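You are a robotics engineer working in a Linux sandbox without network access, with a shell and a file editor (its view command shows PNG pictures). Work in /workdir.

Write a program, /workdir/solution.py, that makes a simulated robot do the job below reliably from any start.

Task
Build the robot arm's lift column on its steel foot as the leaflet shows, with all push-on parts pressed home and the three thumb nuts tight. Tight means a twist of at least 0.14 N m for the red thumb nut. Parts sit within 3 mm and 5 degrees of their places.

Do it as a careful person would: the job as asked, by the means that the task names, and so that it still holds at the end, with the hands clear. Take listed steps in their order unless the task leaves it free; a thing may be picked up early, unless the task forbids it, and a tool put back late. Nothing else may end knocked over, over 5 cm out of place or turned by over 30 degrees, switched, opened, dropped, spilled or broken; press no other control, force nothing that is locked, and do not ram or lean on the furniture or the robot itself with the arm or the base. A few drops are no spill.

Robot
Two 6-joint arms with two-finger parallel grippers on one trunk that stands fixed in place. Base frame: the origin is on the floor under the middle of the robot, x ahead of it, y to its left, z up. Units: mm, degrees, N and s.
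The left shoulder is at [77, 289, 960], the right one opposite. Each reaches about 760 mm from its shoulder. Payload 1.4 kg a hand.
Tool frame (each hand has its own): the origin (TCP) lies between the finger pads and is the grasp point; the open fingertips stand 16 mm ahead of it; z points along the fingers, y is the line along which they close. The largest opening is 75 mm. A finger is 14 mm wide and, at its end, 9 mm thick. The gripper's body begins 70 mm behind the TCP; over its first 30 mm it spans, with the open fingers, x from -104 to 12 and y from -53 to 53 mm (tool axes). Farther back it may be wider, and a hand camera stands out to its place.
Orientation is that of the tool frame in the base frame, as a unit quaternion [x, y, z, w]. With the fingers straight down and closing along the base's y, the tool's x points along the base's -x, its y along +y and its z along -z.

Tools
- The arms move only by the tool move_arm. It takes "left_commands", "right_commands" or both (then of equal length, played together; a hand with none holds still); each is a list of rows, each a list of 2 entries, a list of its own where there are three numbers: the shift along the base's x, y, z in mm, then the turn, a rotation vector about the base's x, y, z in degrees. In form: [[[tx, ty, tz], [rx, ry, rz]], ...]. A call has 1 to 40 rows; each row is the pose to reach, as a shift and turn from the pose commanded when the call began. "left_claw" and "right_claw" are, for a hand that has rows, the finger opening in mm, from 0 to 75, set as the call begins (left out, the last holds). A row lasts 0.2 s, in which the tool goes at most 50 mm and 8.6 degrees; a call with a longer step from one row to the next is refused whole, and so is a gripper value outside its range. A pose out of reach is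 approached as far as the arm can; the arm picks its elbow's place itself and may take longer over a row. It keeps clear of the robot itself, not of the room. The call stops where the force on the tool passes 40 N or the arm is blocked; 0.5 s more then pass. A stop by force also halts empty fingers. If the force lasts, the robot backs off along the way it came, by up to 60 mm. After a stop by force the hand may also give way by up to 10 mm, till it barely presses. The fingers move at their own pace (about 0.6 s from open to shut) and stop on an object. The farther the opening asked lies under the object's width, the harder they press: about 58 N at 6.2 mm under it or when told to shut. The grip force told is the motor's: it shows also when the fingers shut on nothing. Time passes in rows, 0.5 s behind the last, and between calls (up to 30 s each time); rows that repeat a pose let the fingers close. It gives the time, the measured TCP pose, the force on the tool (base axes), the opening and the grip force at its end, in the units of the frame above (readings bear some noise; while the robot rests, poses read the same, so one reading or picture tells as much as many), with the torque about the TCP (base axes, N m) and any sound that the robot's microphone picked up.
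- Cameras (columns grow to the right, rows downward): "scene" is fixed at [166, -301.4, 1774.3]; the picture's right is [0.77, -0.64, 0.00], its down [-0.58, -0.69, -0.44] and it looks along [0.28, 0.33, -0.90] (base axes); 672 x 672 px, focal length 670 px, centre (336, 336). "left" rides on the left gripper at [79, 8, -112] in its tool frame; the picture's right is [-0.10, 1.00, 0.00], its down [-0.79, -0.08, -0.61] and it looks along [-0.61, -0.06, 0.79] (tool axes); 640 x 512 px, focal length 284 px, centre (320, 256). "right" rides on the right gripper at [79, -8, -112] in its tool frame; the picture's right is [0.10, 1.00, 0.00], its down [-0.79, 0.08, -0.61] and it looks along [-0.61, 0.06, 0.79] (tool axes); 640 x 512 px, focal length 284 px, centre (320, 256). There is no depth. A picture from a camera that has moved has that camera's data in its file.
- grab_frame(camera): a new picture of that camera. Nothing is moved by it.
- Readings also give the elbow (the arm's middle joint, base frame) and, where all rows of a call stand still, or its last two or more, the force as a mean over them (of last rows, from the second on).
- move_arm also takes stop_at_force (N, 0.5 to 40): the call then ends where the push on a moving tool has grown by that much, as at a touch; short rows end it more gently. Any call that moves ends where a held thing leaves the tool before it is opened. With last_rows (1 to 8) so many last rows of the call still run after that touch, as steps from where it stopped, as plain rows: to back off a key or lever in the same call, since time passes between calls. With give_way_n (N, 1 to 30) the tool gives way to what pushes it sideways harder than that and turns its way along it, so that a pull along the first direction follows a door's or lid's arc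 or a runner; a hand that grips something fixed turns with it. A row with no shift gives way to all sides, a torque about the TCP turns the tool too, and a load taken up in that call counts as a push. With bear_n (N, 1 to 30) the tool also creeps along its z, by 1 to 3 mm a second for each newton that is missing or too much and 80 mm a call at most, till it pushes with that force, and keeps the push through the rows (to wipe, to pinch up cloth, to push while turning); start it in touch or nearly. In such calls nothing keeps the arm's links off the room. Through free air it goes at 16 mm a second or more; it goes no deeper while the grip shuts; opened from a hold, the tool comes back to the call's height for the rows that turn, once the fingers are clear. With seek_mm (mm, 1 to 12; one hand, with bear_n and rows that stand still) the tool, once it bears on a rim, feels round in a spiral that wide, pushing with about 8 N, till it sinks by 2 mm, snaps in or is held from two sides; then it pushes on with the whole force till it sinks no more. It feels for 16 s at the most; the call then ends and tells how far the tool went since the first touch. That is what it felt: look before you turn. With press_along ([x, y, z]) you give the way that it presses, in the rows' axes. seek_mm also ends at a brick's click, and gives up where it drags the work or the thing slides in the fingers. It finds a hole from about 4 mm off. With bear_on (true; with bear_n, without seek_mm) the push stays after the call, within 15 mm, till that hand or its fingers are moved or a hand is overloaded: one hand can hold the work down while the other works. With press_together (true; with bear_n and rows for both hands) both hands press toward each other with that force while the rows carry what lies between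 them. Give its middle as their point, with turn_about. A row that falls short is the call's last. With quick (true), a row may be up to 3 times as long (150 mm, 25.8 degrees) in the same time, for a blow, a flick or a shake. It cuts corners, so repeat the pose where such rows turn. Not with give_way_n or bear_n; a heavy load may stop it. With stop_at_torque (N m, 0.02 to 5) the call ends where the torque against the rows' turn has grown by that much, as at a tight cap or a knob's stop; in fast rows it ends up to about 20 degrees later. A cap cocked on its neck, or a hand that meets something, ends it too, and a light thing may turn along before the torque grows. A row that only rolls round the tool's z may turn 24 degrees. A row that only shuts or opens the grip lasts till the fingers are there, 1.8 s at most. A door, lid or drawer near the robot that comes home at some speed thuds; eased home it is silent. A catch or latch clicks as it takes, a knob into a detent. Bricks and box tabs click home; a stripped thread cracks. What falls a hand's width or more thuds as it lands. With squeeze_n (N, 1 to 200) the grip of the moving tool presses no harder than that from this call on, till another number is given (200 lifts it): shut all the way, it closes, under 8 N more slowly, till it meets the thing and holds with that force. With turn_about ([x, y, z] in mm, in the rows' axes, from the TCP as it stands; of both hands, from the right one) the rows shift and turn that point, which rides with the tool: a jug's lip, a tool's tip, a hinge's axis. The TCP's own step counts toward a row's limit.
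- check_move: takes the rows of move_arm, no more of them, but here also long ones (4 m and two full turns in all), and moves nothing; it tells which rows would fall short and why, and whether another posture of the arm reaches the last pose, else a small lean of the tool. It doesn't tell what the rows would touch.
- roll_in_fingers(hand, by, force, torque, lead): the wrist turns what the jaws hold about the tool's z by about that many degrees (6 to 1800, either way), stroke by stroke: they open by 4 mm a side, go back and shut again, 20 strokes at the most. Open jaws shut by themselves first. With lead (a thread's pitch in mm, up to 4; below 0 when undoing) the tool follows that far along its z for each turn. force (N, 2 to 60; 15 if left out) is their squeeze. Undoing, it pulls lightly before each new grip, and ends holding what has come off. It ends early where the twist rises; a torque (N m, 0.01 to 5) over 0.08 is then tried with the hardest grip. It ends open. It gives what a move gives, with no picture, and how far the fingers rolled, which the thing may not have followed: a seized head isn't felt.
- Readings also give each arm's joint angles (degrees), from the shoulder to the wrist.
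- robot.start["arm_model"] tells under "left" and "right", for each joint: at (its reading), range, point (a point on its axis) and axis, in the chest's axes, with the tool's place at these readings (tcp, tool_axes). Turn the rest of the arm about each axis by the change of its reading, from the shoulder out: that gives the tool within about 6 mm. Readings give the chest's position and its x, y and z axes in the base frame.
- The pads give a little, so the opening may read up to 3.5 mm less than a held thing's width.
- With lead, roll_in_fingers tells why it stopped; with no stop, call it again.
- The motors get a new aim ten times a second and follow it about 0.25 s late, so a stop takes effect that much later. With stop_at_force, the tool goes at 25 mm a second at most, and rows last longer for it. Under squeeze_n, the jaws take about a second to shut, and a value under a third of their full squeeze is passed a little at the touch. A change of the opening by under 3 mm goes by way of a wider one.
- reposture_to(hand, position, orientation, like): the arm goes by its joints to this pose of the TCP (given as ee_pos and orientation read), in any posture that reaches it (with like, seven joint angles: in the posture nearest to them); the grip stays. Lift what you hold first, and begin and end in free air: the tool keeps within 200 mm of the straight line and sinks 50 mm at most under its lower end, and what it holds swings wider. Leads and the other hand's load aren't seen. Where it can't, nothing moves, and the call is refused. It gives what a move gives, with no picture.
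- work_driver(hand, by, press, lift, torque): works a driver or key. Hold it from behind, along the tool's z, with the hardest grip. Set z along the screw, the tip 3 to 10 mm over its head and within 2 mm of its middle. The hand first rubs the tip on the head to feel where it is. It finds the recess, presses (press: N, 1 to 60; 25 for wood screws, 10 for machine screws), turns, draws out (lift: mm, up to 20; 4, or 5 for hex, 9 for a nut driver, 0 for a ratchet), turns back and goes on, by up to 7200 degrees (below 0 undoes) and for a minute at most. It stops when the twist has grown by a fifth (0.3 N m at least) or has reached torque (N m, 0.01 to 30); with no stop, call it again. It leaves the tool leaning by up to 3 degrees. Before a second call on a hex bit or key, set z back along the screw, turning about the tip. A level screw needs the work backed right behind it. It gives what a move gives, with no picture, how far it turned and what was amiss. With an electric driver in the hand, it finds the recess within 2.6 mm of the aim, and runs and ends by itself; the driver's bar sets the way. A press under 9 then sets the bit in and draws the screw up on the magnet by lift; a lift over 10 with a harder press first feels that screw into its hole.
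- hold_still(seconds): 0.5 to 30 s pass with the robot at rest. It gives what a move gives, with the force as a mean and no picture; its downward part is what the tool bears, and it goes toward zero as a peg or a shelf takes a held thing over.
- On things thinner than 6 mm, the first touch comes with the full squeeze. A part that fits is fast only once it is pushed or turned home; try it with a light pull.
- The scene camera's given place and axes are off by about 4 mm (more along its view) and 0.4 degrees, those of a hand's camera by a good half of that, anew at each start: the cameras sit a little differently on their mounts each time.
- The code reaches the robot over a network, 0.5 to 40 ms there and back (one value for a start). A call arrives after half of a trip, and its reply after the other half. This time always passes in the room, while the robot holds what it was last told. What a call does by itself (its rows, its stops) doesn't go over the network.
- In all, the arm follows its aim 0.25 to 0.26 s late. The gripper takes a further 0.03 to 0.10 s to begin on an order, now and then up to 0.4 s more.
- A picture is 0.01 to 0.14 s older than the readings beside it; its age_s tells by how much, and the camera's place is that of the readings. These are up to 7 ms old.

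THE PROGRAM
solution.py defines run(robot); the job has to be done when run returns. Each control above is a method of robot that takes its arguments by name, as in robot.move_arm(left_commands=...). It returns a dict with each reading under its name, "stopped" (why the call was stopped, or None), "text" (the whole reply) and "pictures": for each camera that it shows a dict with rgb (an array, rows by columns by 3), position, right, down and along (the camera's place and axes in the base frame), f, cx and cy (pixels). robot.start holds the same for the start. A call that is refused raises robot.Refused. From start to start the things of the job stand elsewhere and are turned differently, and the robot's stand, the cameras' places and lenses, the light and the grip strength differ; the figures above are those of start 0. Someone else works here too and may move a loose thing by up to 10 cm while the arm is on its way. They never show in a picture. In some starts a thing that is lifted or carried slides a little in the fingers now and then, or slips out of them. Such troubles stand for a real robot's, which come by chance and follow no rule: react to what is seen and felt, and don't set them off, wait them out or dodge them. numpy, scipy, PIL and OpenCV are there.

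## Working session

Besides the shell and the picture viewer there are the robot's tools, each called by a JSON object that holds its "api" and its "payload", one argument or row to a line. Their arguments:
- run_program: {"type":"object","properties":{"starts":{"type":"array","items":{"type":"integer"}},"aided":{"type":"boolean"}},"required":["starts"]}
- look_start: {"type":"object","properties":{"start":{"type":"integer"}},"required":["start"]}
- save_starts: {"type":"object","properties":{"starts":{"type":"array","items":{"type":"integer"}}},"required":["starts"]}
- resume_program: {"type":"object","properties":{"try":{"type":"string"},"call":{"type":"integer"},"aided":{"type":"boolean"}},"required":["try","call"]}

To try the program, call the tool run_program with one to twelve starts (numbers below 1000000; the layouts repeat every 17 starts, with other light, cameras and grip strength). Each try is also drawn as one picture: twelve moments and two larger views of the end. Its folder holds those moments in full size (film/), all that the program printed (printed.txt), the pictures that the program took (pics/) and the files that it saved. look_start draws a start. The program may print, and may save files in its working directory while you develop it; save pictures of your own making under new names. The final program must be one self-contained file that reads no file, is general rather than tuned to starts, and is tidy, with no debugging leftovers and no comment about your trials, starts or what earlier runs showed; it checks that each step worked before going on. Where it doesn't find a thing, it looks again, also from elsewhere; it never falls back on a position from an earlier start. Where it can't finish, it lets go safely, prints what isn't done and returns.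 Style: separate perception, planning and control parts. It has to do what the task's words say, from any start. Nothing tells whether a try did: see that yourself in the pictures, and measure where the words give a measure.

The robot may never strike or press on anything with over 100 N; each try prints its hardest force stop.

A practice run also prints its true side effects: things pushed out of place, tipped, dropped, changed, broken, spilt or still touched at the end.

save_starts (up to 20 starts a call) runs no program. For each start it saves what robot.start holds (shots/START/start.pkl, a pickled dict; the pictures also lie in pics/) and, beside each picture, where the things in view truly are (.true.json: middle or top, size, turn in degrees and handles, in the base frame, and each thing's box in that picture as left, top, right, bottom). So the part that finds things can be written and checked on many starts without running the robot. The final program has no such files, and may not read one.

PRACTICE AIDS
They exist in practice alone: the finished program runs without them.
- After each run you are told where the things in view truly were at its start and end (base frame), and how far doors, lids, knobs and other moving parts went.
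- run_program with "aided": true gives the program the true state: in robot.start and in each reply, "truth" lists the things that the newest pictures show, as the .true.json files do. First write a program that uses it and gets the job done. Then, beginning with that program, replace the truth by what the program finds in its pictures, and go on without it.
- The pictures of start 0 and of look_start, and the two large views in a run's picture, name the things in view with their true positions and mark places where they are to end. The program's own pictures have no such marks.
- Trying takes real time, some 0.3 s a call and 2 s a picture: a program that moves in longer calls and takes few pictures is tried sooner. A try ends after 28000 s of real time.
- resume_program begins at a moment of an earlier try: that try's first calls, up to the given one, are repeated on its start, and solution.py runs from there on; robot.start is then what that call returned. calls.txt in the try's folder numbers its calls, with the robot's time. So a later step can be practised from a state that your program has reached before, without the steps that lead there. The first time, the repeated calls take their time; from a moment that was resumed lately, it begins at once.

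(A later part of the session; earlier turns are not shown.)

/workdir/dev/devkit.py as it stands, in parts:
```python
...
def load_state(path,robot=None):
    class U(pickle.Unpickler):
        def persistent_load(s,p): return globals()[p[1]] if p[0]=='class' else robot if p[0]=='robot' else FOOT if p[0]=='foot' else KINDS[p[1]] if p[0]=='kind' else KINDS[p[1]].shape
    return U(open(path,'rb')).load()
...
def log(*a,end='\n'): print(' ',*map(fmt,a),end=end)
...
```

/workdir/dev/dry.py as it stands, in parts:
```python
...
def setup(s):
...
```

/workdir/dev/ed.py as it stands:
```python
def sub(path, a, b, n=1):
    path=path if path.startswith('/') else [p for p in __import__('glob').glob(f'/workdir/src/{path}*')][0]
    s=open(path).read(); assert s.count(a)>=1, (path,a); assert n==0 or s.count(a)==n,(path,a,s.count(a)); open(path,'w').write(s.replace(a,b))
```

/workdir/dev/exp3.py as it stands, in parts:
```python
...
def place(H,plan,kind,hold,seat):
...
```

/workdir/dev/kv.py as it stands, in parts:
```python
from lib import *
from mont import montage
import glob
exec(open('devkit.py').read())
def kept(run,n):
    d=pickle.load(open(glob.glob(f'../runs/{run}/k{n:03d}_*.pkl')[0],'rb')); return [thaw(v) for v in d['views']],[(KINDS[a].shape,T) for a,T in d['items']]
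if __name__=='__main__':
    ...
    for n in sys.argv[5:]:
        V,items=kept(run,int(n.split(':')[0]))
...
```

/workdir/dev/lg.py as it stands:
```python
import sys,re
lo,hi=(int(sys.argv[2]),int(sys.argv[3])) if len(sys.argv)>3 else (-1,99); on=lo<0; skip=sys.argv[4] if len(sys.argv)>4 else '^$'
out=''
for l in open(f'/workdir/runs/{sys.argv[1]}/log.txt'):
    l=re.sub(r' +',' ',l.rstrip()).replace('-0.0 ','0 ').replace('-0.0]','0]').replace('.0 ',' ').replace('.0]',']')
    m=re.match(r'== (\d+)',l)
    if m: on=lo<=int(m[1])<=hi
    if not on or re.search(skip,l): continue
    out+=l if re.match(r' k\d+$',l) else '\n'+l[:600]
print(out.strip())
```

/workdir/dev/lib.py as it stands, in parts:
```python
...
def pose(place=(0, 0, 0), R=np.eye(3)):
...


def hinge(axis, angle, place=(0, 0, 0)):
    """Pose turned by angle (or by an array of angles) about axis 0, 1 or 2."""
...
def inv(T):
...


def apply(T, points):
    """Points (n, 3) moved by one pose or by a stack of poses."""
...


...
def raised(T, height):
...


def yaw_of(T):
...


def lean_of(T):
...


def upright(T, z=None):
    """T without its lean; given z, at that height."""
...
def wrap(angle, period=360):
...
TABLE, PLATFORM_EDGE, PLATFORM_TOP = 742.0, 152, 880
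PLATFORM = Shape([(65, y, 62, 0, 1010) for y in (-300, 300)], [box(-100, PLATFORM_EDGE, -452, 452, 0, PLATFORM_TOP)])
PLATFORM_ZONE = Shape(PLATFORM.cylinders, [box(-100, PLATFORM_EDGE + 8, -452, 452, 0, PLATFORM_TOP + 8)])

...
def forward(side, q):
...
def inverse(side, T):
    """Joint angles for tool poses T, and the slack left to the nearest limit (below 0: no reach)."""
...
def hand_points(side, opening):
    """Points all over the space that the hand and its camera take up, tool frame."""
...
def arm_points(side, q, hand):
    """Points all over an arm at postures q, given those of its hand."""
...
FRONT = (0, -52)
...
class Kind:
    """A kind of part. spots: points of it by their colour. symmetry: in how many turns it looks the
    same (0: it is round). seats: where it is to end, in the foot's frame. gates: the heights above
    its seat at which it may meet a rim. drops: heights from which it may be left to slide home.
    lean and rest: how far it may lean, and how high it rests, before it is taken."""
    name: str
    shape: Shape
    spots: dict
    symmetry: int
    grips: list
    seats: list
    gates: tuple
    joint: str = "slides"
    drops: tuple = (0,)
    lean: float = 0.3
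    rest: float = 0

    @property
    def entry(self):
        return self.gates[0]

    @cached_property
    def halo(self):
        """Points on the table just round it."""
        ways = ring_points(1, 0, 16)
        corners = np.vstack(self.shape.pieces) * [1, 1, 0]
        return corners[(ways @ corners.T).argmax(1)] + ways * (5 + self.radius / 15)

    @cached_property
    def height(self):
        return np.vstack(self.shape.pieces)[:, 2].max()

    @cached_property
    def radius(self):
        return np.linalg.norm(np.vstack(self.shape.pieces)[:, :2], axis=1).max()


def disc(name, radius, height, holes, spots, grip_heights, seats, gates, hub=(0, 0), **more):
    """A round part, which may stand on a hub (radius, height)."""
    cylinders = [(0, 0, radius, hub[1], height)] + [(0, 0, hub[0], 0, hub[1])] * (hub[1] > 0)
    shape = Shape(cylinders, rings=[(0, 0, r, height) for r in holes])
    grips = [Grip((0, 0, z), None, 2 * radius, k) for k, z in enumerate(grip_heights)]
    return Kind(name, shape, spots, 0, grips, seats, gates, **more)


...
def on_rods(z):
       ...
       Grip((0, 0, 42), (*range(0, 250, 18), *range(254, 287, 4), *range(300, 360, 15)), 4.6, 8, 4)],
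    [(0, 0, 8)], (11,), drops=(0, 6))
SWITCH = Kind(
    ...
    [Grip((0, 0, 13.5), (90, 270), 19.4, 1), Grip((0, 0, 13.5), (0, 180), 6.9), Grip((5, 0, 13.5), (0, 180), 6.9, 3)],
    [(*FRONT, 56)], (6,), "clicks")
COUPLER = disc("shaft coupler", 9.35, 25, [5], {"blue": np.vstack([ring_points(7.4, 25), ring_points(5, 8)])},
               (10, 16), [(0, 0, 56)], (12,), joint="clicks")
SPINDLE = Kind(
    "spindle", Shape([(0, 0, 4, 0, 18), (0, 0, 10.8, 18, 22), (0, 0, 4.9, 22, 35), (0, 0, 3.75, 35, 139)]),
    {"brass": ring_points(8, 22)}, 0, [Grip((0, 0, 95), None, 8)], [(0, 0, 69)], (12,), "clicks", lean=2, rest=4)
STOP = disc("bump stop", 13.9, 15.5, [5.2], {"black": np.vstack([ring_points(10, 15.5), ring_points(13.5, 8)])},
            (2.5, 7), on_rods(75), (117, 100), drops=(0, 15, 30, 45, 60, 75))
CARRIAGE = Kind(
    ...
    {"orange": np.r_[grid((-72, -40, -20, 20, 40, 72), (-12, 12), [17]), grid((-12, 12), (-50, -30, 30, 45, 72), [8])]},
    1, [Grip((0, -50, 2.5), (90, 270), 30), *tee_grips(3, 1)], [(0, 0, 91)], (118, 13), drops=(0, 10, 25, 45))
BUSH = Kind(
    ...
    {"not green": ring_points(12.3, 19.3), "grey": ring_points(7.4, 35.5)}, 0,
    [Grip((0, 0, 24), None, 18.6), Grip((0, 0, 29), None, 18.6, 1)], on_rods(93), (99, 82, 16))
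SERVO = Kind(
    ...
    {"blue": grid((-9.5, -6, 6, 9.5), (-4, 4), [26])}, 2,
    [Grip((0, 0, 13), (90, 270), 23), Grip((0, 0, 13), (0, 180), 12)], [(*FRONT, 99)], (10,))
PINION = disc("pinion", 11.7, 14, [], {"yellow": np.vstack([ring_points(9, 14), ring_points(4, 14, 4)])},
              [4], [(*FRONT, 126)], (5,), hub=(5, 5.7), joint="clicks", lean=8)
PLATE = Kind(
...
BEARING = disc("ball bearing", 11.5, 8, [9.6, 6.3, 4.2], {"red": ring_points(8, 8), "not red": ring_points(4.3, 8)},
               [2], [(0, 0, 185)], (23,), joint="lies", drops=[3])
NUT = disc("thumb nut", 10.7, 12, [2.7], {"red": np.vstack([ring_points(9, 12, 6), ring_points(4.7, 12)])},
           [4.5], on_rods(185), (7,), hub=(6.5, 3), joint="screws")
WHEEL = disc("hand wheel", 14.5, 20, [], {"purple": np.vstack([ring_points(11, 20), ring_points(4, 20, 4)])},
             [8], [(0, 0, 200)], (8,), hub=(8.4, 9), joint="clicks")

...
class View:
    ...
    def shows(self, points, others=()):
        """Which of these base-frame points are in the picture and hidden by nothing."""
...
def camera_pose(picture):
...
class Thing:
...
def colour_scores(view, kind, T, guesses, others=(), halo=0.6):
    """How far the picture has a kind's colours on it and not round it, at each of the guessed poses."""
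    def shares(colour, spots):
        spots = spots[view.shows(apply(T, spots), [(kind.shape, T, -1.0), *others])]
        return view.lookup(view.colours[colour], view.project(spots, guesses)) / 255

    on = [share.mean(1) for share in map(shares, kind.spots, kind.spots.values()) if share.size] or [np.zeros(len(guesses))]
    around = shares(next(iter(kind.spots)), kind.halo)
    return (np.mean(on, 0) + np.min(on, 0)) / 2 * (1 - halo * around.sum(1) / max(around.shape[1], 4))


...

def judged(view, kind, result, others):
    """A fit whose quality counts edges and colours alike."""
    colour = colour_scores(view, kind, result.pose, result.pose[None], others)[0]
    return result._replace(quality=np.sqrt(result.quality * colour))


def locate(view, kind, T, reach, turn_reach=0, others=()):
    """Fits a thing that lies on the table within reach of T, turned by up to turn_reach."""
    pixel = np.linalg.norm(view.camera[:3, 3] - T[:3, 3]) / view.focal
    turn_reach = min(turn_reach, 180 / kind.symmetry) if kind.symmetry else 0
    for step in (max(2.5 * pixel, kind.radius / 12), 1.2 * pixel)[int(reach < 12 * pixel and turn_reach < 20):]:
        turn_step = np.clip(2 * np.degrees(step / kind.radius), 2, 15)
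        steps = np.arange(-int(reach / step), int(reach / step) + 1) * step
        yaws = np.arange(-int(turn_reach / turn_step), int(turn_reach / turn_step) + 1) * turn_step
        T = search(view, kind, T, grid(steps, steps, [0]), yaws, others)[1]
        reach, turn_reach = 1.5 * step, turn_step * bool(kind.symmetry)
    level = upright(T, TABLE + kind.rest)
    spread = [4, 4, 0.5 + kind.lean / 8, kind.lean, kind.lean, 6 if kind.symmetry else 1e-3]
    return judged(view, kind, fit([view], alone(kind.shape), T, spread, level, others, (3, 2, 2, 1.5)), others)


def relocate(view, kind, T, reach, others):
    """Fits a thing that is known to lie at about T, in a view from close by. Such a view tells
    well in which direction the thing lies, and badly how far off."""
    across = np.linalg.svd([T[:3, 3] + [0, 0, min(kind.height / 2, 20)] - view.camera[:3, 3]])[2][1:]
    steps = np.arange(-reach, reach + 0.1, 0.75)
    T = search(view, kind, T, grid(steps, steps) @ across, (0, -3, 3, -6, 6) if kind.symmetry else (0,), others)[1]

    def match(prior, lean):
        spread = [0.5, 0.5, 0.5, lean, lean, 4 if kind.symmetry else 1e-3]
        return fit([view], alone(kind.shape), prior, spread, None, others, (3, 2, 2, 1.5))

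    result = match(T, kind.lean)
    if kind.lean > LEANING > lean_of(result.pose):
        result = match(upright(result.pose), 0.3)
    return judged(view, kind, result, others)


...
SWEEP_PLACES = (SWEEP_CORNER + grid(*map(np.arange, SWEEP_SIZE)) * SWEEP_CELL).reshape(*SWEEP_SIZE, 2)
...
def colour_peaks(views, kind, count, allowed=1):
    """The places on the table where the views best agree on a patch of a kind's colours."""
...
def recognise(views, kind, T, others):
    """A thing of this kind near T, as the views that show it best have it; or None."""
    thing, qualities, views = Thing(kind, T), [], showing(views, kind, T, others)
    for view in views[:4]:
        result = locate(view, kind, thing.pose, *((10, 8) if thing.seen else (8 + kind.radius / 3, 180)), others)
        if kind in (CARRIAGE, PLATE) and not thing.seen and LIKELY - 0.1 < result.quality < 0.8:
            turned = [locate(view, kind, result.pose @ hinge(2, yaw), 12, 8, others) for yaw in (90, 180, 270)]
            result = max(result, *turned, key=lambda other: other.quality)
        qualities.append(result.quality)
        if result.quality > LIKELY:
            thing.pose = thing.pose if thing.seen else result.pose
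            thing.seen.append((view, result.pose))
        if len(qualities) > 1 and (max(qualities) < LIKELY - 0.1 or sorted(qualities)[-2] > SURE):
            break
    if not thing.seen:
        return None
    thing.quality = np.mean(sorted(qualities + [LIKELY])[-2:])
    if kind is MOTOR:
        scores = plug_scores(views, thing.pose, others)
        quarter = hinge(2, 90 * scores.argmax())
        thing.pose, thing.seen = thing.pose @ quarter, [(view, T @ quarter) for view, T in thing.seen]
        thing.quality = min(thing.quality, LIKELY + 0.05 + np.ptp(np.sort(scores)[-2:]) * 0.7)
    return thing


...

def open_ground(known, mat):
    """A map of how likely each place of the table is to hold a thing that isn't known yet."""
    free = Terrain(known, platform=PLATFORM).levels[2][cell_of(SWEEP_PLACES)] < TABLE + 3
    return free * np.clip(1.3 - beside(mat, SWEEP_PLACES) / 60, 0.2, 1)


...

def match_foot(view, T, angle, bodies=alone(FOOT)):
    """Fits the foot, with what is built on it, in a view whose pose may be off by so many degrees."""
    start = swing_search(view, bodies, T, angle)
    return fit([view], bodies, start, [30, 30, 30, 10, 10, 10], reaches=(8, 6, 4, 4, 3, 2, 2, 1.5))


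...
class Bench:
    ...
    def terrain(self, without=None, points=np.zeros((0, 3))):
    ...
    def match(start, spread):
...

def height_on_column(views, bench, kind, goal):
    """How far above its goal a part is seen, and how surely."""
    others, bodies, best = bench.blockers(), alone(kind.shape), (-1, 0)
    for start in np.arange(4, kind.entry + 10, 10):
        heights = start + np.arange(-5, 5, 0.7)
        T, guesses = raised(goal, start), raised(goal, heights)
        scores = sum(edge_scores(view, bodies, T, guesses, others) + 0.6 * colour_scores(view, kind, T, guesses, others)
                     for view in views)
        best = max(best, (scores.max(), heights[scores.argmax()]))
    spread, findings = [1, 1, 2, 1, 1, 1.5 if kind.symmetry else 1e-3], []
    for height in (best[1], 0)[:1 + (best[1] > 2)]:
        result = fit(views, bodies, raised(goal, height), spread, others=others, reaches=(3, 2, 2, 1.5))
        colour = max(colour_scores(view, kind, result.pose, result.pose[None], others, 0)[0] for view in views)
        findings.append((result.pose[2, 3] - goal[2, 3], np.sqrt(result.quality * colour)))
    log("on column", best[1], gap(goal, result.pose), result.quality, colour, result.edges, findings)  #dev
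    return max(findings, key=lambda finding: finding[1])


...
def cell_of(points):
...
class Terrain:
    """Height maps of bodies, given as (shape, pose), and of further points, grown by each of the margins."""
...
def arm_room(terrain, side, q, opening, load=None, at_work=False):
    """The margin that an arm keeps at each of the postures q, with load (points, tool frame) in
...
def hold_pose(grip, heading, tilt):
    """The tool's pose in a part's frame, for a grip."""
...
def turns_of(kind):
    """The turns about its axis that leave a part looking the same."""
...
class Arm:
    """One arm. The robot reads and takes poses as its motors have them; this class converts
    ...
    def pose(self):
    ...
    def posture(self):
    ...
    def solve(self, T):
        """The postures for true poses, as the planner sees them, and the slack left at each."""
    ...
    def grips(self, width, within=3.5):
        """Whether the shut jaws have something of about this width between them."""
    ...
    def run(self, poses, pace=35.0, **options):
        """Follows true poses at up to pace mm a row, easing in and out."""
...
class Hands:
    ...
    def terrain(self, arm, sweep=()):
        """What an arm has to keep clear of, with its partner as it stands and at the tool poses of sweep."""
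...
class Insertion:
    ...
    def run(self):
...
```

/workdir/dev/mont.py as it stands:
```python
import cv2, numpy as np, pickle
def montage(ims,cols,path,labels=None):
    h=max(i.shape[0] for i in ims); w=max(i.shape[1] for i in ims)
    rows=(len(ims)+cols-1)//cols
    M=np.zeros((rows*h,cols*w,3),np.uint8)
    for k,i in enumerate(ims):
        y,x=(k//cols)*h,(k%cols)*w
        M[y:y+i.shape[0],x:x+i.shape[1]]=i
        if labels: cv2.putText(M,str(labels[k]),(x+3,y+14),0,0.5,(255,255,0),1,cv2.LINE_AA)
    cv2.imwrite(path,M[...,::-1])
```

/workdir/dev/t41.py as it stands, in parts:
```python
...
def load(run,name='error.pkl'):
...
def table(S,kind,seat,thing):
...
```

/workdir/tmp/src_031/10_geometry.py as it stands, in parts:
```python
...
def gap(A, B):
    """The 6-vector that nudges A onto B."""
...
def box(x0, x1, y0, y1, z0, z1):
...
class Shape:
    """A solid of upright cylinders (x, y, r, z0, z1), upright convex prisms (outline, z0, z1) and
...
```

View /workdir/tmp/a.png

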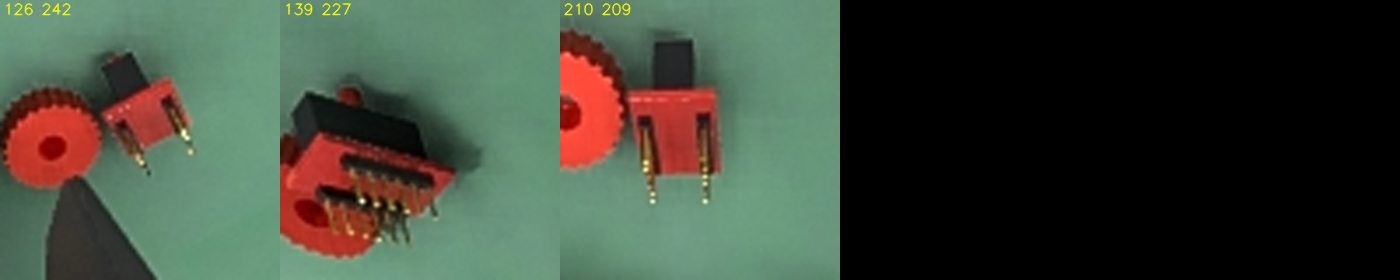

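```bash
cd /workdir/dev; cat > t61.py <<'E'
from t41 import *
S=load('031_start84'); b=S.bench; t=b.loose[0]
table(S,WHEEL,WHEEL.seats[0],t)
ter=b.terrain(without=t); arm=S.hands.arms[1]; g=WHEEL.grips[0]
for tilt in (0,16,24,32,39,45,51):
    tools=t.pose@hinge(2,turns_of(WHEEL))@hold_pose(g,0,tilt); q,sl=arm.solve(raised(tools[:,None],np.array([0,15,40.])))
    ok=np.flatnonzero(sl.min(1)>-25); print(tilt,[(int(wrap(yaw_of(tools[k])-180)),int(sl[k].min()),int(arm_room(ter,-1,q[k,0],47,at_work=True)[0])) for k in ok])
S=load('031_start92'); b=S.bench; arm=S.hands.arms[1]; L=arm.load
print(L.thing.pose[:3,3],lean_of(L.thing.pose),L.place.round(2),L.grip, lean_of(arm.pose@L.place)); ter=b.terrain()
home=upright(L.thing.pose,TABLE); T=home@inv(L.place); q,sl=arm.solve(raised(T,np.array([0,15,32.]))); print(sl,arm_room(ter,-1,q,36,at_work=True), T[:3,3])
E
python t61.py | sed 's/np.float64//g'; python lg.py 031_start88 16 16 | grep -a "CUT\|TROU\|plan" | cut -c1-300 | head -8; grep -a -m2 -o "TROUBLE.*stopped.*" ../runs/031_start88/log.txt | cut -c1-500;  python lg.py 031_start88 12 12 | cut -c1-260; for r in ../runs/0{28,30,31}_*; do python lg.py $(basename $r) 7 7 | grep -a "on column\|seen at\|plan True" | tail -3 | tr '\n' ' ' | sed 's/.*drop \([0-9]*\).*on column [^ ]* \(\[[^]]*\]\).*truth/\1 \2/' | cut -c1-110 | tr '\n' ' '; python lg.py $(basename $r) 8 8 | grep -ao " 10:[0-9.]*" | head -8 | tr -d '\n'; echo " $(basename $r)"; done
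```

```text
place [(17, -99, 'r', (0, 0, 8), 29.0, 16, 180, 0), (17, -99, 'r', (0, 0, 8), 29.0, 24, 180, 0), (17, -99, 'r', (0, 0, 8), 29.0, 32, 180, 0), (17, -99, 'r', (0, 0, 8), 29.0, 39, 180, 0), (17, -99, 'r', (0, 0, 8), 29.0, 45, 180, 0), (17, -99, 'r', (0, 0, 8), 29.0, 51, 180, 0), (17, -99, 'r', (0, 0, 8), 29.0, 56, 180, 0), (17, -99, 'r', (0, 0, 8), 29.0, 60, 180, 0)]
pick []
0 []
16 []
24 []
32 [(0, -5, -1), (12, -8, -1), (24, -14, -1), (-35, -24, -1), (-23, -13, -1), (-11, -7, -1)]
39 [(0, 23, -1), (12, 20, -1), (24, 11, -1), (36, -2, -1), (48, -21, -1), (-47, -18, -1), (-35, 0, -1), (-23, 13, -1), (-11, 21, -1)]
45 [(0, 47, -1), (12, 43, -1), (24, 33, -1), (36, 17, -1), (48, -5, -1), (-47, -2, -1), (-35, 19, -1), (-23, 35, -1), (-11, 44, -1)]
51 [(0, 57, -1), (12, 56, -1), (24, 50, -1), (36, 35, -1), (48, 9, -1), (59, -23, -1), (-59, -19, -1), (-47, 12, -1), (-35, 38, -1), (-23, 54, -1), (-11, 56, -1)]
[ 555.99 -147.15  742.  ] 0.12728519490394746 [[-0.48  0.   -0.88 27.84]
 [-0.    1.    0.    0.36]
 [ 0.88  0.   -0.48 24.29]
 [ 0.    0.    0.    1.  ]] Grip(point=(0, 0, 24), headings=None, width=18.6, drawback=0, swivel=0.5) 0.8014474018439773
[37.67 40.37 43.57] [ 0 18 24] [ 548.3  -149.21  778.08]
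 plan True right merit 26.9 tilt 0 grip (0,0,4.5) 21.4 drop 0 stroke 156 heading 135 t 1189.7
 CUT c624 F [0 -0.1 1.4] w 74.4
 CUT c625 F [-0.1 -0.6 2.1] w 74.4
 TROUBLE Trouble("the left arm was stopped: row 3 (row 3: the arm would meet the robot's body; short by 27 mm and 7 degrees)") fit_part:2326>put_on:2308>run:1962>observe:1766>park:1755>travel:1750
 plan True right merit 23.9 tilt 0 grip (0,0,4.5) 21.4 drop 0 stroke 156 heading 135 t 1255.5
 CUT c643 F [0.1 0.3 2.1] w 74.4
 CUT c644 F [0.4 1 -1.7] w 74.4
 TROUBLE Trouble("the left arm was stopped: row 3 (row 3: the arm would meet the robot's body; short by 24 mm and 6 degrees)") fit_part:2326>put_on:2308>run:1962>observe:1766>park:1755>travel:1750
TROUBLE Trouble("the left arm was stopped: row 3 (row 3: the arm would meet the robot's body; short by 27.0 mm and 7.0 degrees)") fit_part:2326>put_on:2308>run:1962>observe:1766>park:1755>travel:1750
TROUBLE Trouble("the left arm was stopped: row 3 (row 3: the arm would meet the robot's body; short by 24.0 mm and 6.0 degrees)") fit_part:2326>put_on:2308>run:1962>observe:1766>park:1755>travel:1750
== 12 pinion (0, -52, 126) call 446 t 844.5 cpu 249
 plan True left merit 31 tilt -10 grip (0,0,4) 23.4 drop 0 stroke 0 heading -117 t 844.5
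 CUT c451 F [-0.2 0.4 0] w 41.0
 pick fit 0.78 [-0.5 -0.6 -0.3 1.1 2 0] k64
 pick fit 0.66 [-0.6 0.4 -0.1 0 0 -0.1] k65
 hold [-0.5 0 -0.5 0 -0.2 0]
 shut c456 F [-0.5 1.1 0.3] w 21.9
 vantage 0.54 6
 anchor (0.73,0.69) [0.6 -0.5 -0.3] [-0.9 -0.1 -0.1] held 0.65 [0.5 0.2 1.8 0 -0.2 0] slid 0.58 [0.3 0.1 1.7 0 -0.2 0] k66
 off [0.4 -0.2 11.2 -0.5 0 0] truth ([0 -1.1],[20 34],0,1)
 anchor (0.74,0.69) [0.8 -0.4 -0.2] [-0.7 -0.1 -0.1] held 0.63 [0.6 0 1.5 0 -0.1 0] slid 0.64 [0.4 -0.4 1.3 0 0 0] k67
 off [-0.1 0.5 -1.2 -0.1 0.2 0] truth ([-0.1 0.9],[8 22],0,0)
 0:0.6 [-0.2 0.4] 0.60 ; bear 6 at -2.3 c467 d [-1 -0.6] F [0.6 -0.5 2.8] w 21.9 snap
 anchor (0.72,0.69) [0.6 -0.5 -0.6] [-0.7 -0.4 -0.5] k68
 on column -1.00 [-0.6 -0.6 -0.7 0.5 0.3 0] 0.75 0.01 158 ((-0.73,0.10))
 seen at -0.73 0.10 snap truth ([-1 -1.1],[0 13],0,0)
 foot 0.69 1588 [0 -0.9 0.3 -0.1 -0.1 -0.1] ([286 44 838],-93.0,0)
0 [0.4 0 0.4 0 0.1 0.2] ([1 1],[0 18],-1,0)   10:10.8 028_start68
45 [0.3 0.6 -0.4 -0.3 -0.2 -1] ([0 1],[0 18],-1,0)   10:11.7 028_start69
0 [0.6 0.7 0.1 0.5 -0.1 -0.2] ([0.1 0],[0 18],0,0)   10:12.7 028_start70
 028_start71
45 [0.2 0 0.1 0 0 0.2] ([0.1 0],[0 18],1,0)   10:10 028_start72
45 [0.6 0 -0.1 -0.2 -0.2 -0.1] ([0.1 0],[0 18],0,0)   10:11.6 028_start73
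 028_start74
 028_start75
10 [-0.3 -0.6 0.1 0.1 0.2 -0.1] ([-0.6 0.2],[0 18],0,0)   10:11.3 028_start79
 030_start71
0 [0.2 0.5 0.2 0 0.1 0.2] ([0 0],[0 18],0,0)   10:10.3 030_start74
 030_start75
 030_start76
 030_start77
45 [0.5 -0.7 0.8 0 0.3 0.7] ([1.1 0],[0 18],1,0)   10:12.2 030_start78
10 [0.1 -0.6 0.1 0.1 0.3 -0.4] ([-0.6 0.2],[0 18],0,0)   10:10.6 030_start79
45 [0.1 -0.1 0.4 0.1 0.2 1.7] ([0.2 0],[0 18],1,0)   10:9.9 030_start80
45 [0.8 -0.2 0.8 -0.1 0 1.7] ([0.5 1],[0 18],2,0)   10:10.3 030_start81
45 [-0.2 -0.3 0.6 0 0.3 0.5] ([0.2 0],[0 18],1,0)   10:11.3 031_start82
 031_start83
45 [0.4 -0.3 0.2 0 0.1 0.5] ([0.2 0],[0 18],1,0)   10:10 031_start84
45 [-0.4 -0.6 0 -0.1 0.4 0.8] ([-1 -0.1],[0 18],1,0)   10:12.8 031_start88
45 [-0.9 0.3 0 -0.4 -0.7 2.6] ([0.2 1],[0 18],3,0)   10:14.9 10:14.9 10:15.3 10:14.8 10:14.8 10:15 10:14.7 10:14.8 031_start92
 031_start93
```

```bash
cd /workdir/dev; cat > t61.py <<'E'
from t41 import *
S=load('031_start84'); b=S.bench; t=b.loose[0]
ter=b.terrain(without=t); arm=S.hands.arms[1]; g=WHEEL.grips[0]
print([(len(s.pieces),T[:3,3].round(),round(yaw_of(T))) for s,T in b.fixtures+b.unseen]); print([ (p.min(0),p.max(0)) for p in b.unseen[0][0].pieces])
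for tilt,h in ((39,12),(45,24),(45,36),(45,0)):
    T=t.pose@hinge(2,h-yaw_of(t.pose))@hold_pose(g,0,tilt); q=arm.solve(T)[0]; P=arm_points(-1,q,hand_points(-1,47)); hit=P[:,2]<ter.levels[0][cell_of(P)]
    print(tilt,h,hit.sum(),P[hit].min(0),P[hit].max(0),np.unique(ter.levels[0][cell_of(P[hit])]), apply(inv(T),P[hit]).mean(0))
import subprocess
print(subprocess.run("grep -n '^62[2-6]\|^45[01]' ../runs/031_start88/calls.txt | cut -c1-400",shell=True,capture_output=True,text=True).stdout)
E
python t61.py | sed 's/np.float64//g'; head -c 600 ../runs/031_start88/calls.txt; python kv.py 031_start88 60 4 o 68; cp ../tmp/a.png ../tmp/b.png; ls ../runs/031_start84/pics | head -40 | tr '\n' ' '
```

```text
[(25, array([604., -44., 742.]), 0), (2, array([547., -98., 742.]), 0), (5, array([  0.,   0., 742.]), 0)]
[(array([ 813., -900.,    0.]), array([1200.,  900.,  900.])), (array([ 150., -900.,    0.]), array([1200., -423.,   50.])), (array([150., 335.,   0.]), array([1200.,  900.,   50.])), (array([ 150., -900.,    0.]), array([1200., -493.,  240.])), (array([150., 405.,   0.]), array([1200.,  900.,  240.]))]
39 12 89 [ 666.77 -258.93  833.04] [ 726.71 -252.94  874.98] [870.4 880.8 891.2 901.6 912.  922.4 932.8 943.2 953.6 964.  974.4] [-74.79  47.73 -55.96]
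45 24 36 [ 670.52 -258.98  841.82] [ 706.77 -251.39  878.47] [870.4 901.6 912.  922.4 932.8] [-91.35  44.16 -45.11]
45 36 37 [ 561.34 -425.06  783.66] [ 696.35 -249.88  878.47] [792.  891.2 901.6 912.  922.4] [-73.17  36.02 -52.73]
45 0 71 [ 643.82 -258.75  816.73] [ 695.14 -255.05  879.45] [828.8 839.2 849.6 860.  870.4 880.8 891.2 901.6 912.  922.4] [-48.41  51.22 -66.54]
450:450 863.4 s move_arm
451:451 865.9 s move_arm
622:622 1219.5 s move_arm
623:623 1221.8 s move_arm
624:624 1230.3 s move_arm
625:625 1232.5 s move_arm
626:626 1232.5 s grab_frame

1 3.6 s move_arm
2 5.4 s move_arm
3 5.4 s grab_frame
4 7.7 s move_arm
5 7.7 s grab_frame
6 9.7 s move_arm
7 9.7 s grab_frame
8 11.9 s move_arm
9 11.9 s grab_frame
10 14.4 s move_arm
11 14.5 s grab_frame
12 18.7 s move_arm
13 22.4 s move_arm
14 22.4 s grab_frame
15 24.7 s move_arm
16 24.7 s grab_frame
17 26.8 s move_arm
18 26.8 s grab_frame
19 29.6 s move_arm
20 29.6 s grab_frame
21 32.0 s move_arm
22 32.0 s grab_frame
23 63.6 s move_arm
24 63.6 s grab_frame
25 69.1 s move_arm
26 73.3 s move_arm
27 73.4 s grab_frame
28 80.3 s move_arm
29 83.8 s move_arm
30 83.8 s grab_frame
31 86.8 s move_arm
3000_left.json 000_left.png 000_right.json 000_right.png 000_scene.json 000_scene.png 003_left.json 003_left.png 006_left.json 006_left.png 008_left.json 008_left.png 010_left.json 010_left.png 013_left.json 013_left.png 017_right.json 017_right.png 019_right.json 019_right.png 021_right.json 021_right.png 024_right.json 024_right.png 026_right.json 026_right.png 029_right.json 029_right.png 031_right.json 031_right.png 035_left.json 035_left.png 038_left.json 038_left.png 042_right.json 042_right.png 045_right.json 045_right.png 047_right.json 047_right.png /workdir/dev/t61.py:9: SyntaxWarning: invalid escape sequence '\|'
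  print(subprocess.run("grep -n '^62[2-6]\|^45[01]' ../runs/031_start88/calls.txt | cut -c1-400",shell=True,capture_output=True,text=True).stdout)
```

```bash
cd /workdir/dev; python - <<'E'
from PIL import Image
import json,glob,numpy as np,cv2
from mont import montage
ims=[];lab=[]
for n in ('024_right','026_right'):
    ims.append(np.array(Image.open(f'/workdir/runs/031_start84/pics/{n}.png').convert('RGB'))); lab.append(n)
b=np.array(Image.open('../tmp/b.png').convert('RGB')); c=np.zeros((512,640,3),np.uint8); b=cv2.resize(b,(640,320)); c[:320]=b; ims.append(c); lab.append('88')
montage(ims,3,'../tmp/a.png',lab)
E
```

```text
(no output)
```

View /workdir/tmp/a.png

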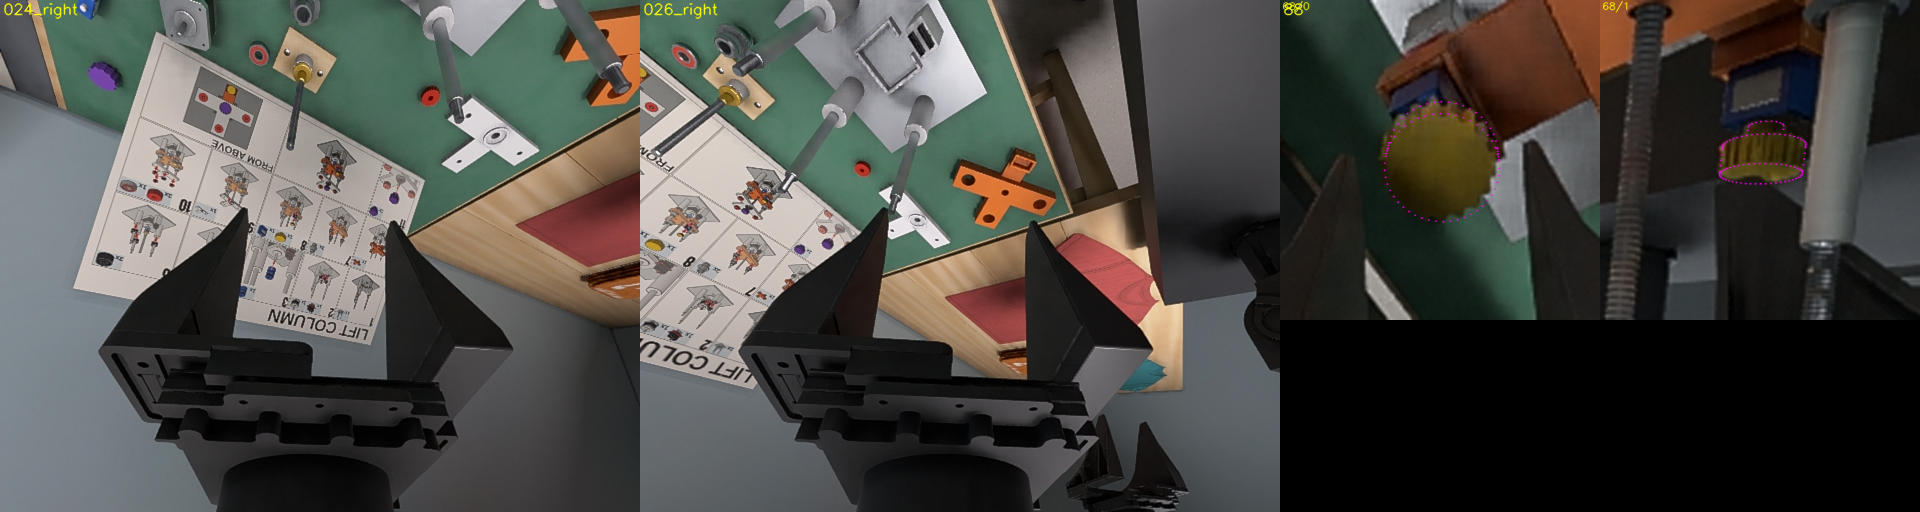

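```bash
cd /workdir/dev; cat > t62.py <<'E'
from dry import *
import glob
R,H,F=setup('031_start88/state16.pkl')
pics=sorted(glob.glob('../runs/031_start88/pics/*left.json'))
for f in pics:
    n=int(f.split('/')[-1][:3])
    if 640<n<720:
        j=json.load(open(f)); T=camera_pose(j)@inv(H.arms[0].read_mounts[0]); print(n,T[:3,3].round(),inverse(1,T)[0].round())
run0=Arm.run
def run1(s,poses,pace=35.,**k):
    if s.name=='left':
        q=inverse(1,poses)[0]; print('L',len(q)); 
        for x in q[::max(1,len(q)//8)]: print('   ',x.round(),forward(1,x)[:3,3].round())
    return run0(s,poses,pace,**k)
Arm.run=run1
S=load_state('../runs/031_start88/state16.pkl',R)[0]; a=S.hands.arms[0]; print('start',a.posture.round(),a.pose[:3,3].round())
S=load_state('../runs/031_start88/state12.pkl',R)[0]; b=S.bench
print([(t.kind.name[:5],t.pose[:2,3].round()) for t in b.loose])
E
python t62.py; grep -a "^== 1[256]" ../runs/031_start88/log.txt; python lg.py 031_start88 16 17 | grep -av "swing\|anchor\|off \|foot" | cut -c1-150 | head -40; grep -n "body" t*.py exp*.py | head
```

```text
661 [ 160.   97. 1080.] [-64. -39. 116.  55.  -1.  -1.]
662 [ 160.   97. 1080.] [-64. -39. 116.  55.  -1.  -1.]
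678 [  39.  -14. 1205.] [-100.  -19.   85.   61.   26.   66.]
698 [  38.  -15. 1213.] [-100.  -20.   84.   61.   24.   65.]
718 [  33.   -7. 1224.] [-99. -21.  83.  61.  21.  66.]
start [-63. -38. 116.  58.  -0.  -0.] [ 157.  104. 1072.]
[('pinio', array([212., -81.])), ('top p', array([391., 225.])), ('ball ', array([ 436., -192.])), ('thumb', array([ 537., -248.])), ('thumb', array([ 472., -262.])), ('thumb', array([ 179., -144.])), ('hand ', array([ 375., -174.]))]
== 12 pinion (0, -52, 126) call 446 t 844.5 cpu 249
== 15 thumb nut (0, 58, 185) call 533 t 991.2 cpu 285
== 16 thumb nut (58, 0, 185) call 611 t 1189.7 cpu 311
== 16 thumb nut (58, 0, 185) call 611 t 1189.7 cpu 311
 plan True right merit 26.9 tilt 0 grip (0,0,4.5) 21.4 drop 0 stroke 156 heading 135 t 1189.7
 pick fit 0.93 [-0.2 -0.3 0 0 -0.1 0] k87
 pick fit 0.87 [0.3 -0.3 0.4 0 -0.1 0] k88
 hold [0.8 0 0.5 0 -0.3 0]
 shut c620 F [-0.9 1.1 0.8] w 20.1
 vantage 0.47 4
 CUT c624 F [0 -0.1 1.4] w 74.4
 CUT c625 F [-0.1 -0.6 2.1] w 74.4
 TROUBLE Trouble("the left arm was stopped: row 3 (row 3: the arm would meet the robot's body; short by 27 mm and 7 degrees)") fit_part:2326>put_on:23
 set down c631 d [-0.4 0.4] F [3.3 -0.3 4.2] w 20.1
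 plan True right merit 23.9 tilt 0 grip (0,0,4.5) 21.4 drop 0 stroke 156 heading 135 t 1255.5
 pick fit 0.91 [-0.3 0.6 0.1 0 -0.1 0] k89
 pick fit 0.90 [0 -0.5 0.1 0 -0.1 0] k90
 hold [0.4 0 0.4 0 -0.2 0]
 shut c639 F [0 -0.1 0] w 20.1
 vantage 0.43 4
 CUT c643 F [0.1 0.3 2.1] w 74.4
 CUT c644 F [0.4 1 -1.7] w 74.4
 TROUBLE Trouble("the left arm was stopped: row 3 (row 3: the arm would meet the robot's body; short by 24 mm and 6 degrees)") fit_part:2326>put_on:23
 set down c650 d [-0.5 0.1] F [-0.6 0 3.1] w 20.1
 plan True right merit 20.9 tilt 0 grip (0,0,4.5) 21.4 drop 0 stroke 156 heading 135 t 1309.0
 pick fit 0.86 [-0.9 0.4 0 0 -0.1 0] k91
 pick fit 0.87 [0 -0.2 0.3 0 -0.1 0] k92
 hold [-0.3 0 -0.7 0 0 0]
 shut c658 F [3 0.1 0.1] w 19.9
 vantage 0.47 4
 CUT c662 F [0.8 1.1 -2.2] w 74.4
 CUT c663 F [1 0.2 -3.5] w 74.4
 TROUBLE Trouble("the left arm was stopped: row 3 (row 3: the arm would meet the robot's body; short by 13 mm and 3 degrees)") fit_part:2326>put_on:23
 set down c669 d [0.2 -0.9] F [-3.4 0.4 2.3] w 19.7
 plan False right merit 18.9 tilt -30 grip (0,0,4.5) 21.4 drop 0 stroke 0 heading 24 t 1367.7
 pick fit 0.80 [-1.6 -0.6 0.2 0 0 0] k93
 pick fit 0.88 [0.5 0 0.5 0 0 0] k94
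 hold [1.1 0 0.3 0 -0.1 0]
 shut c677 F [-0.9 -0.5 0.5] w 20.6
 set down c681 d [-0.3 -0.5] F [-0.6 -0.7 4.4] w 20.6
 plan True left merit 27.2 tilt 8 grip (0,0,4.5) 21.4 drop 0 stroke 156 heading 27 t 1392.1
 pick fit 0.93 [1.4 -1.2 1 0 -0.1 0] k95
 pick fit 0.92 [-0.5 0 -0.5 0 0 0] k96
t20.py:11:    rows.append((d(apply(tool,cam)),d(apply(tool,H)),d(apply(w,WRIST_POINTS)),d(apply(f,FOREARM_POINTS)),'body' in t,int(m[1]) if m else 0,*apply(tool,[(86,8,-124)])[0][[0,2]],*w[[0,2],3]))
t9.py:15:    row(f'body h{hd:3d} off{off:4d}',Grip((*d,25),0,0),hd,48)
exp10.py:6:            r=robot.check_move(right_commands=[[[dx,0,-16],[0,0,0]]]); out.append((dx,'X' if 'body' in r['text'] else '.'))
exp10.py:12:        r=robot.check_move(right_commands=[[[dx-40,0,-46],[0,0,0]]]); out.append((dx,'X' if 'body' in r['text'] else '.'))
```

```bash
cd /workdir/dev; python - <<'E'
from PIL import Image
import glob,numpy as np
from mont import montage
f=sorted(glob.glob('../runs/031_start88/film/*')); print(f[-4:],Image.open(f[0]).size)
ims=[np.array(Image.open(x).convert('RGB').resize((640,512))) for x in (f[9],'../runs/031_start88/pics/678_left.png')]
montage(ims,2,'../tmp/a.png',['film','678'])
E
```

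```text
['../runs/031_start88/film/08_1089s.png', '../runs/031_start88/film/09_1273s.png', '../runs/031_start88/film/10_1574s.png', '../runs/031_start88/film/11_1808s.png'] (640, 400)
```

View /workdir/tmp/a.png

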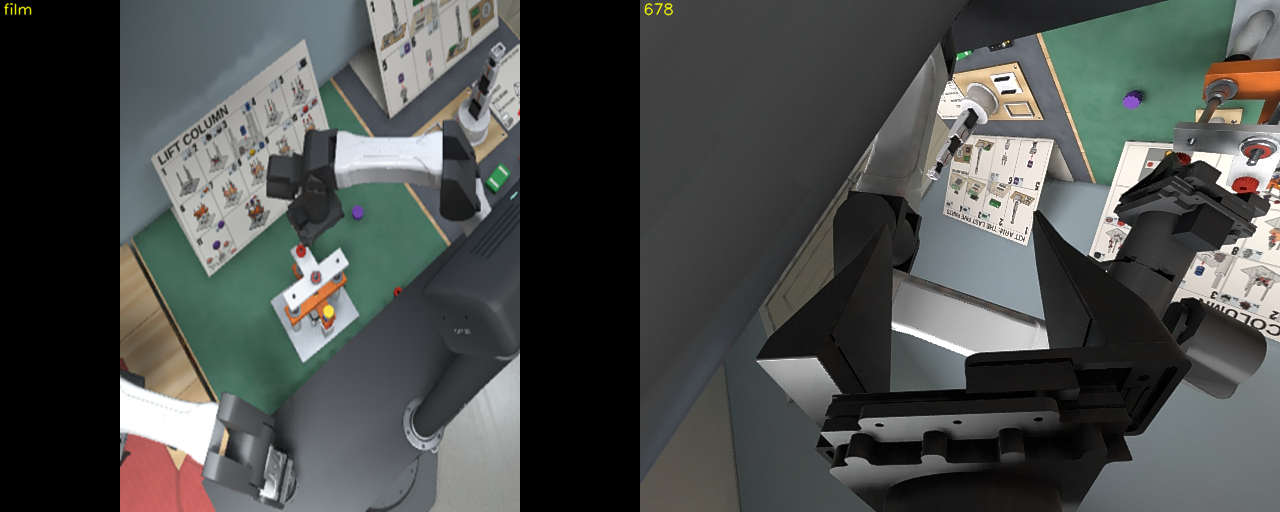

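```bash
cd /workdir/dev; cat ed.py; cat > e1.py <<'E'
from ed import sub
# geometry: a shape in another pose
open('../src/10_geometry.py','a').write('''

class Turned(Shape):
    """A shape in another pose."""

    def __init__(self, shape, T):
        self.shape, self.T = shape, T
        self.pieces, self.points = [apply(T, piece) for piece in shape.pieces], apply(T, shape.points)

    def edges(self, eye):
        points, tangents = self.shape.edges(apply(inv(self.T), [eye])[0])
        return apply(self.T, points), tangents @ self.T[:3, :3].T

    def hides(self, eye, points, grow=-0.12):
        return self.shape.hides(apply(inv(self.T), [eye])[0], apply(inv(self.T), points), grow)
''')
sub('20','''PLATFORM_ZONE = Shape(PLATFORM.cylinders, [box(-100, PLATFORM_EDGE + 8, -452, 452, 0, PLATFORM_TOP + 8)])''',
'''MAST = box(-100, 70, -85, 85, 0, 1700)
PLATFORM_ZONE = Shape(PLATFORM.cylinders, [box(-100, PLATFORM_EDGE + 8, -452, 452, 0, PLATFORM_TOP + 8), MAST])''')
# kinds
sub('30','''    lean and rest: how far it may lean, and how high it rests, before it is taken."""''',
'''    lean and rest: how far it may lean, and how high it rests, before it is taken. falls: the ways
    in which it may tip over, as (axis, angle)."""''')
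sub('30','''    rest: float = 0

    @property
    def entry(self):
        return self.gates[0]
''','''    rest: float = 0
    falls: tuple = ()

    def __post_init__(self):
        self.part, self.attitude = self, np.eye(4)

    @property
    def entry(self):
        return self.gates[0]

    @cached_property
    def fallen(self):
        """The kinds that it makes when it has dropped: perched on something, or tipped over."""
        return [Fallen(self, axis, angle) for axis, angle in ((1, 0), *self.falls)]
''')
sub('30','''def disc(name,''','''class Fallen(Kind):
    """A part as it lies when it has tipped by an angle about its x or y. attitude is the part's
    own frame in the frame of this kind, which stands on the lowest point under its colour."""

    def __init__(self, part, axis, angle):
        T = hinge(axis, angle)
        middle = apply(T, next(iter(part.spots.values()))).mean(0)[:2] * bool(angle % 180)
        T = pose([*-middle, -apply(T, np.vstack(part.shape.pieces))[:, 2].min()]) @ T
        spots = {colour: apply(T, points * [0.85, 0.85, 0.9]) for colour, points in part.spots.items()} if angle else part.spots
        headings, grips = ((90, 270), (0, 180))[axis], []
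        for grip in part.grips:
            if grip.width > 6 and grip.headings in (None, headings):
                x, y, z = apply(T, [np.add(grip.point, (0, 0, 4))])[0]
                grips.append(grip._replace(point=(x, y, max(z - 4, 1.5)), headings=headings if angle % 180 else grip.headings))
        super().__init__(f"fallen {part.name} {axis} {angle}", Turned(part.shape, T), spots, 1 if angle % 180 else part.symmetry,
                         grips if angle else part.grips, [], (), lean=4 if angle else 8)
        self.part, self.attitude = part, T


def disc(name,''')
sub('30','''    [(0, 0, 8)], (11,), drops=(0, 6))''','''    [(0, 0, 8)], (11,), drops=(0, 6), falls=[(1, 90)])''')
sub('30','''    [(*FRONT, 56)], (6,), "clicks")''','''    [(*FRONT, 56)], (6,), "clicks", falls=[(1, 101), (0, 110), (0, 73)])''')
sub('30','''(10, 16), [(0, 0, 56)], (12,), joint="clicks")''','''(10, 16), [(0, 0, 56)], (12,), joint="clicks", falls=[(1, 90)])''')
sub('30','''[(0, 0, 69)], (12,), "clicks", lean=2, rest=4)''','''[(0, 0, 69)], (12,), "clicks",
    lean=2, rest=4, falls=[(1, 93.4)])''')
sub('30','''drops=(0, 15, 30, 45, 60, 75))''','''drops=(0, 15, 30, 45, 60, 75), falls=[(1, 90)])''')
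sub('30','''[(0, 0, 91)], (118, 13), drops=(0, 10, 25, 45))''','''[(0, 0, 91)], (118, 13), "hangs", (0, 10, 25, 45))''')
sub('30','''on_rods(93), (99, 82, 16))''','''on_rods(93), (99, 82, 16), falls=[(1, 71)])''')
sub('30','''[(*FRONT, 99)], (10,))''','''[(*FRONT, 99)], (10,),
    falls=[(0, 90), (1, 90)])''')
sub('30','''joint="clicks", lean=8)''','''joint="clicks", lean=8, falls=[(1, 40), (1, 90), (1, 180)])''')
sub('30','''joint="lies", drops=[3])''','''joint="lies", drops=[3], falls=[(1, 90)])''')
sub('30','''joint="screws")''','''joint="screws", falls=[(1, 90), (1, 180)])''')
sub('30','''hub=(8.4, 9), joint="clicks")''','''hub=(8.4, 9), joint="clicks", falls=[(1, 56), (1, 90), (1, 180)])''')
# perception
sub('43','''    def shares(colour, spots):
        spots = spots[view.shows(apply(T, spots), [(kind.shape, T, -1.0), *others])]
''','''    def shares(colour, spots, on_surface=kind is kind.part):
        spots = spots[view.shows(apply(T, spots), [(kind.shape, T, -1.0)] * on_surface + list(others))]
''')
sub('43','''shares(next(iter(kind.spots)), kind.halo)''','''shares(next(iter(kind.spots)), kind.halo, True)''')
sub('43','''def judged(view, kind, result, others):
    """A fit whose quality counts edges and colours alike."""
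    colour = colour_scores(view, kind, result.pose, result.pose[None], others)[0]
    return result._replace(quality=np.sqrt(result.quality * colour))''','''def judged(view, kind, result, others, trust=0):
    """A fit whose quality counts edges and colours alike. As shade spoils colours, they count as trust at least."""
    colour = colour_scores(view, kind, result.pose, result.pose[None], others)[0]
    return result._replace(quality=np.sqrt(result.quality * max(colour, trust)))''')
sub('43','''max(2.5 * pixel, kind.radius / 12)''','''max(2.5 * pixel, kind.part.radius / 12)''')
sub('43','''level = upright(T, TABLE + kind.rest)''','''level = upright(T, TABLE + kind.rest if kind is kind.part else None)''')
sub('43','''        result = match(upright(result.pose), 0.3)
    return judged(view, kind, result, others)''','''        result = match(upright(result.pose), 0.3)
    return judged(view, kind, result, others, 0.45)''')
sub('43','''(8 + kind.radius / 3, 180)''','''(8 + kind.part.radius / 3, 180)''')
sub('43','''def open_ground(known, mat):
    """A map of how likely each place of the table is to hold a thing that isn't known yet."""
    free = Terrain(known, platform=PLATFORM).levels[2][cell_of(SWEEP_PLACES)] < TABLE + 3
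''','''def open_ground(known, mat, highest=3):
    """A map of how likely each place of the table is to hold a thing that isn't known yet."""
    free = Terrain(known, platform=PLATFORM).levels[2][cell_of(SWEEP_PLACES)] < TABLE + highest
''')
sub('43','''def match_foot(''','''def detect_fallen(views, kind, hints, known, mat):
    """Finds a part that may have dropped near one of the hints, however it has come to lie. The list holds one or none."""
    others, ground = [(shape, T, 1.0) for shape, T in known + [(PLATFORM, np.eye(4))]], Terrain(known, platform=PLATFORM)
    finds = []
    for T in [*hints, *colour_peaks(views, kind, 4, open_ground(known, mat, 10))]:
        floor = ground.levels[0][cell_of(apply(T, kind.halo * 0.4))].max()
        for way in ([kind] + kind.fallen[1:]) if floor < TABLE + 3 else kind.fallen:
            finds += filter(None, [recognise(views, way, upright(T, floor + way.rest), others)])
    log("fallen", *[(t.kind.name[-5:], t.quality, t.pose[:3, 3]) for t in sorted(finds, key=lambda t: -t.quality)[:4]])  #dev
    return sorted(finds, key=lambda thing: -thing.quality)[:1]


def match_foot(''')
sub('49','''def height_on_column(views, bench, kind, goal):
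    """How far above its goal a part is seen, and how surely."""''','''def find_on_column(views, bench, kind, goal):
    """The nudge from its goal to where a part is seen, there or above, and how surely it is seen."""''')
sub('49','''findings.append((result.pose[2, 3] - goal[2, 3], np.sqrt(result.quality * colour)))''','''findings.append((gap(goal, result.pose), np.sqrt(result.quality * max(colour, 0.3))))''')
sub('49','''result.edges, findings)  #dev''','''result.edges)  #dev''')
E
python e1.py; grep -n "height_on_column" ../src/*.py *.py | head
```

```text
def sub(path, a, b, n=1):
    path=path if path.startswith('/') else [p for p in __import__('glob').glob(f'/workdir/src/{path}*')][0]
    s=open(path).read(); assert s.count(a)>=1, (path,a); assert n==0 or s.count(a)==n,(path,a,s.count(a)); open(path,'w').write(s.replace(a,b))
../src/85_insertion.py:165:        return height_on_column(views, self.bench, self.kind, self.goal)
e1.py:120:sub('49','''def height_on_column(views, bench, kind, goal):
exp12.py:7:        v=watcher.look(); anchor(v,b,(inv(b.foot)@goal)[:3,3],[(NUT.shape,goal,3)]); keep('nut',[v],[(NUT.name,goal)]); return height_on_column(v,b,NUT,goal)
lib.py:1111:def height_on_column(views, bench, kind, goal):
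lib.py:2091:        return height_on_column(views, self.bench, self.kind, self.goal)
t39.py:25:        h,s=height_on_column(V,b,k,G); print(tag,k.name[:6],len(V),f'{h:.1f} {s:.2f} | was',line[:70])
```

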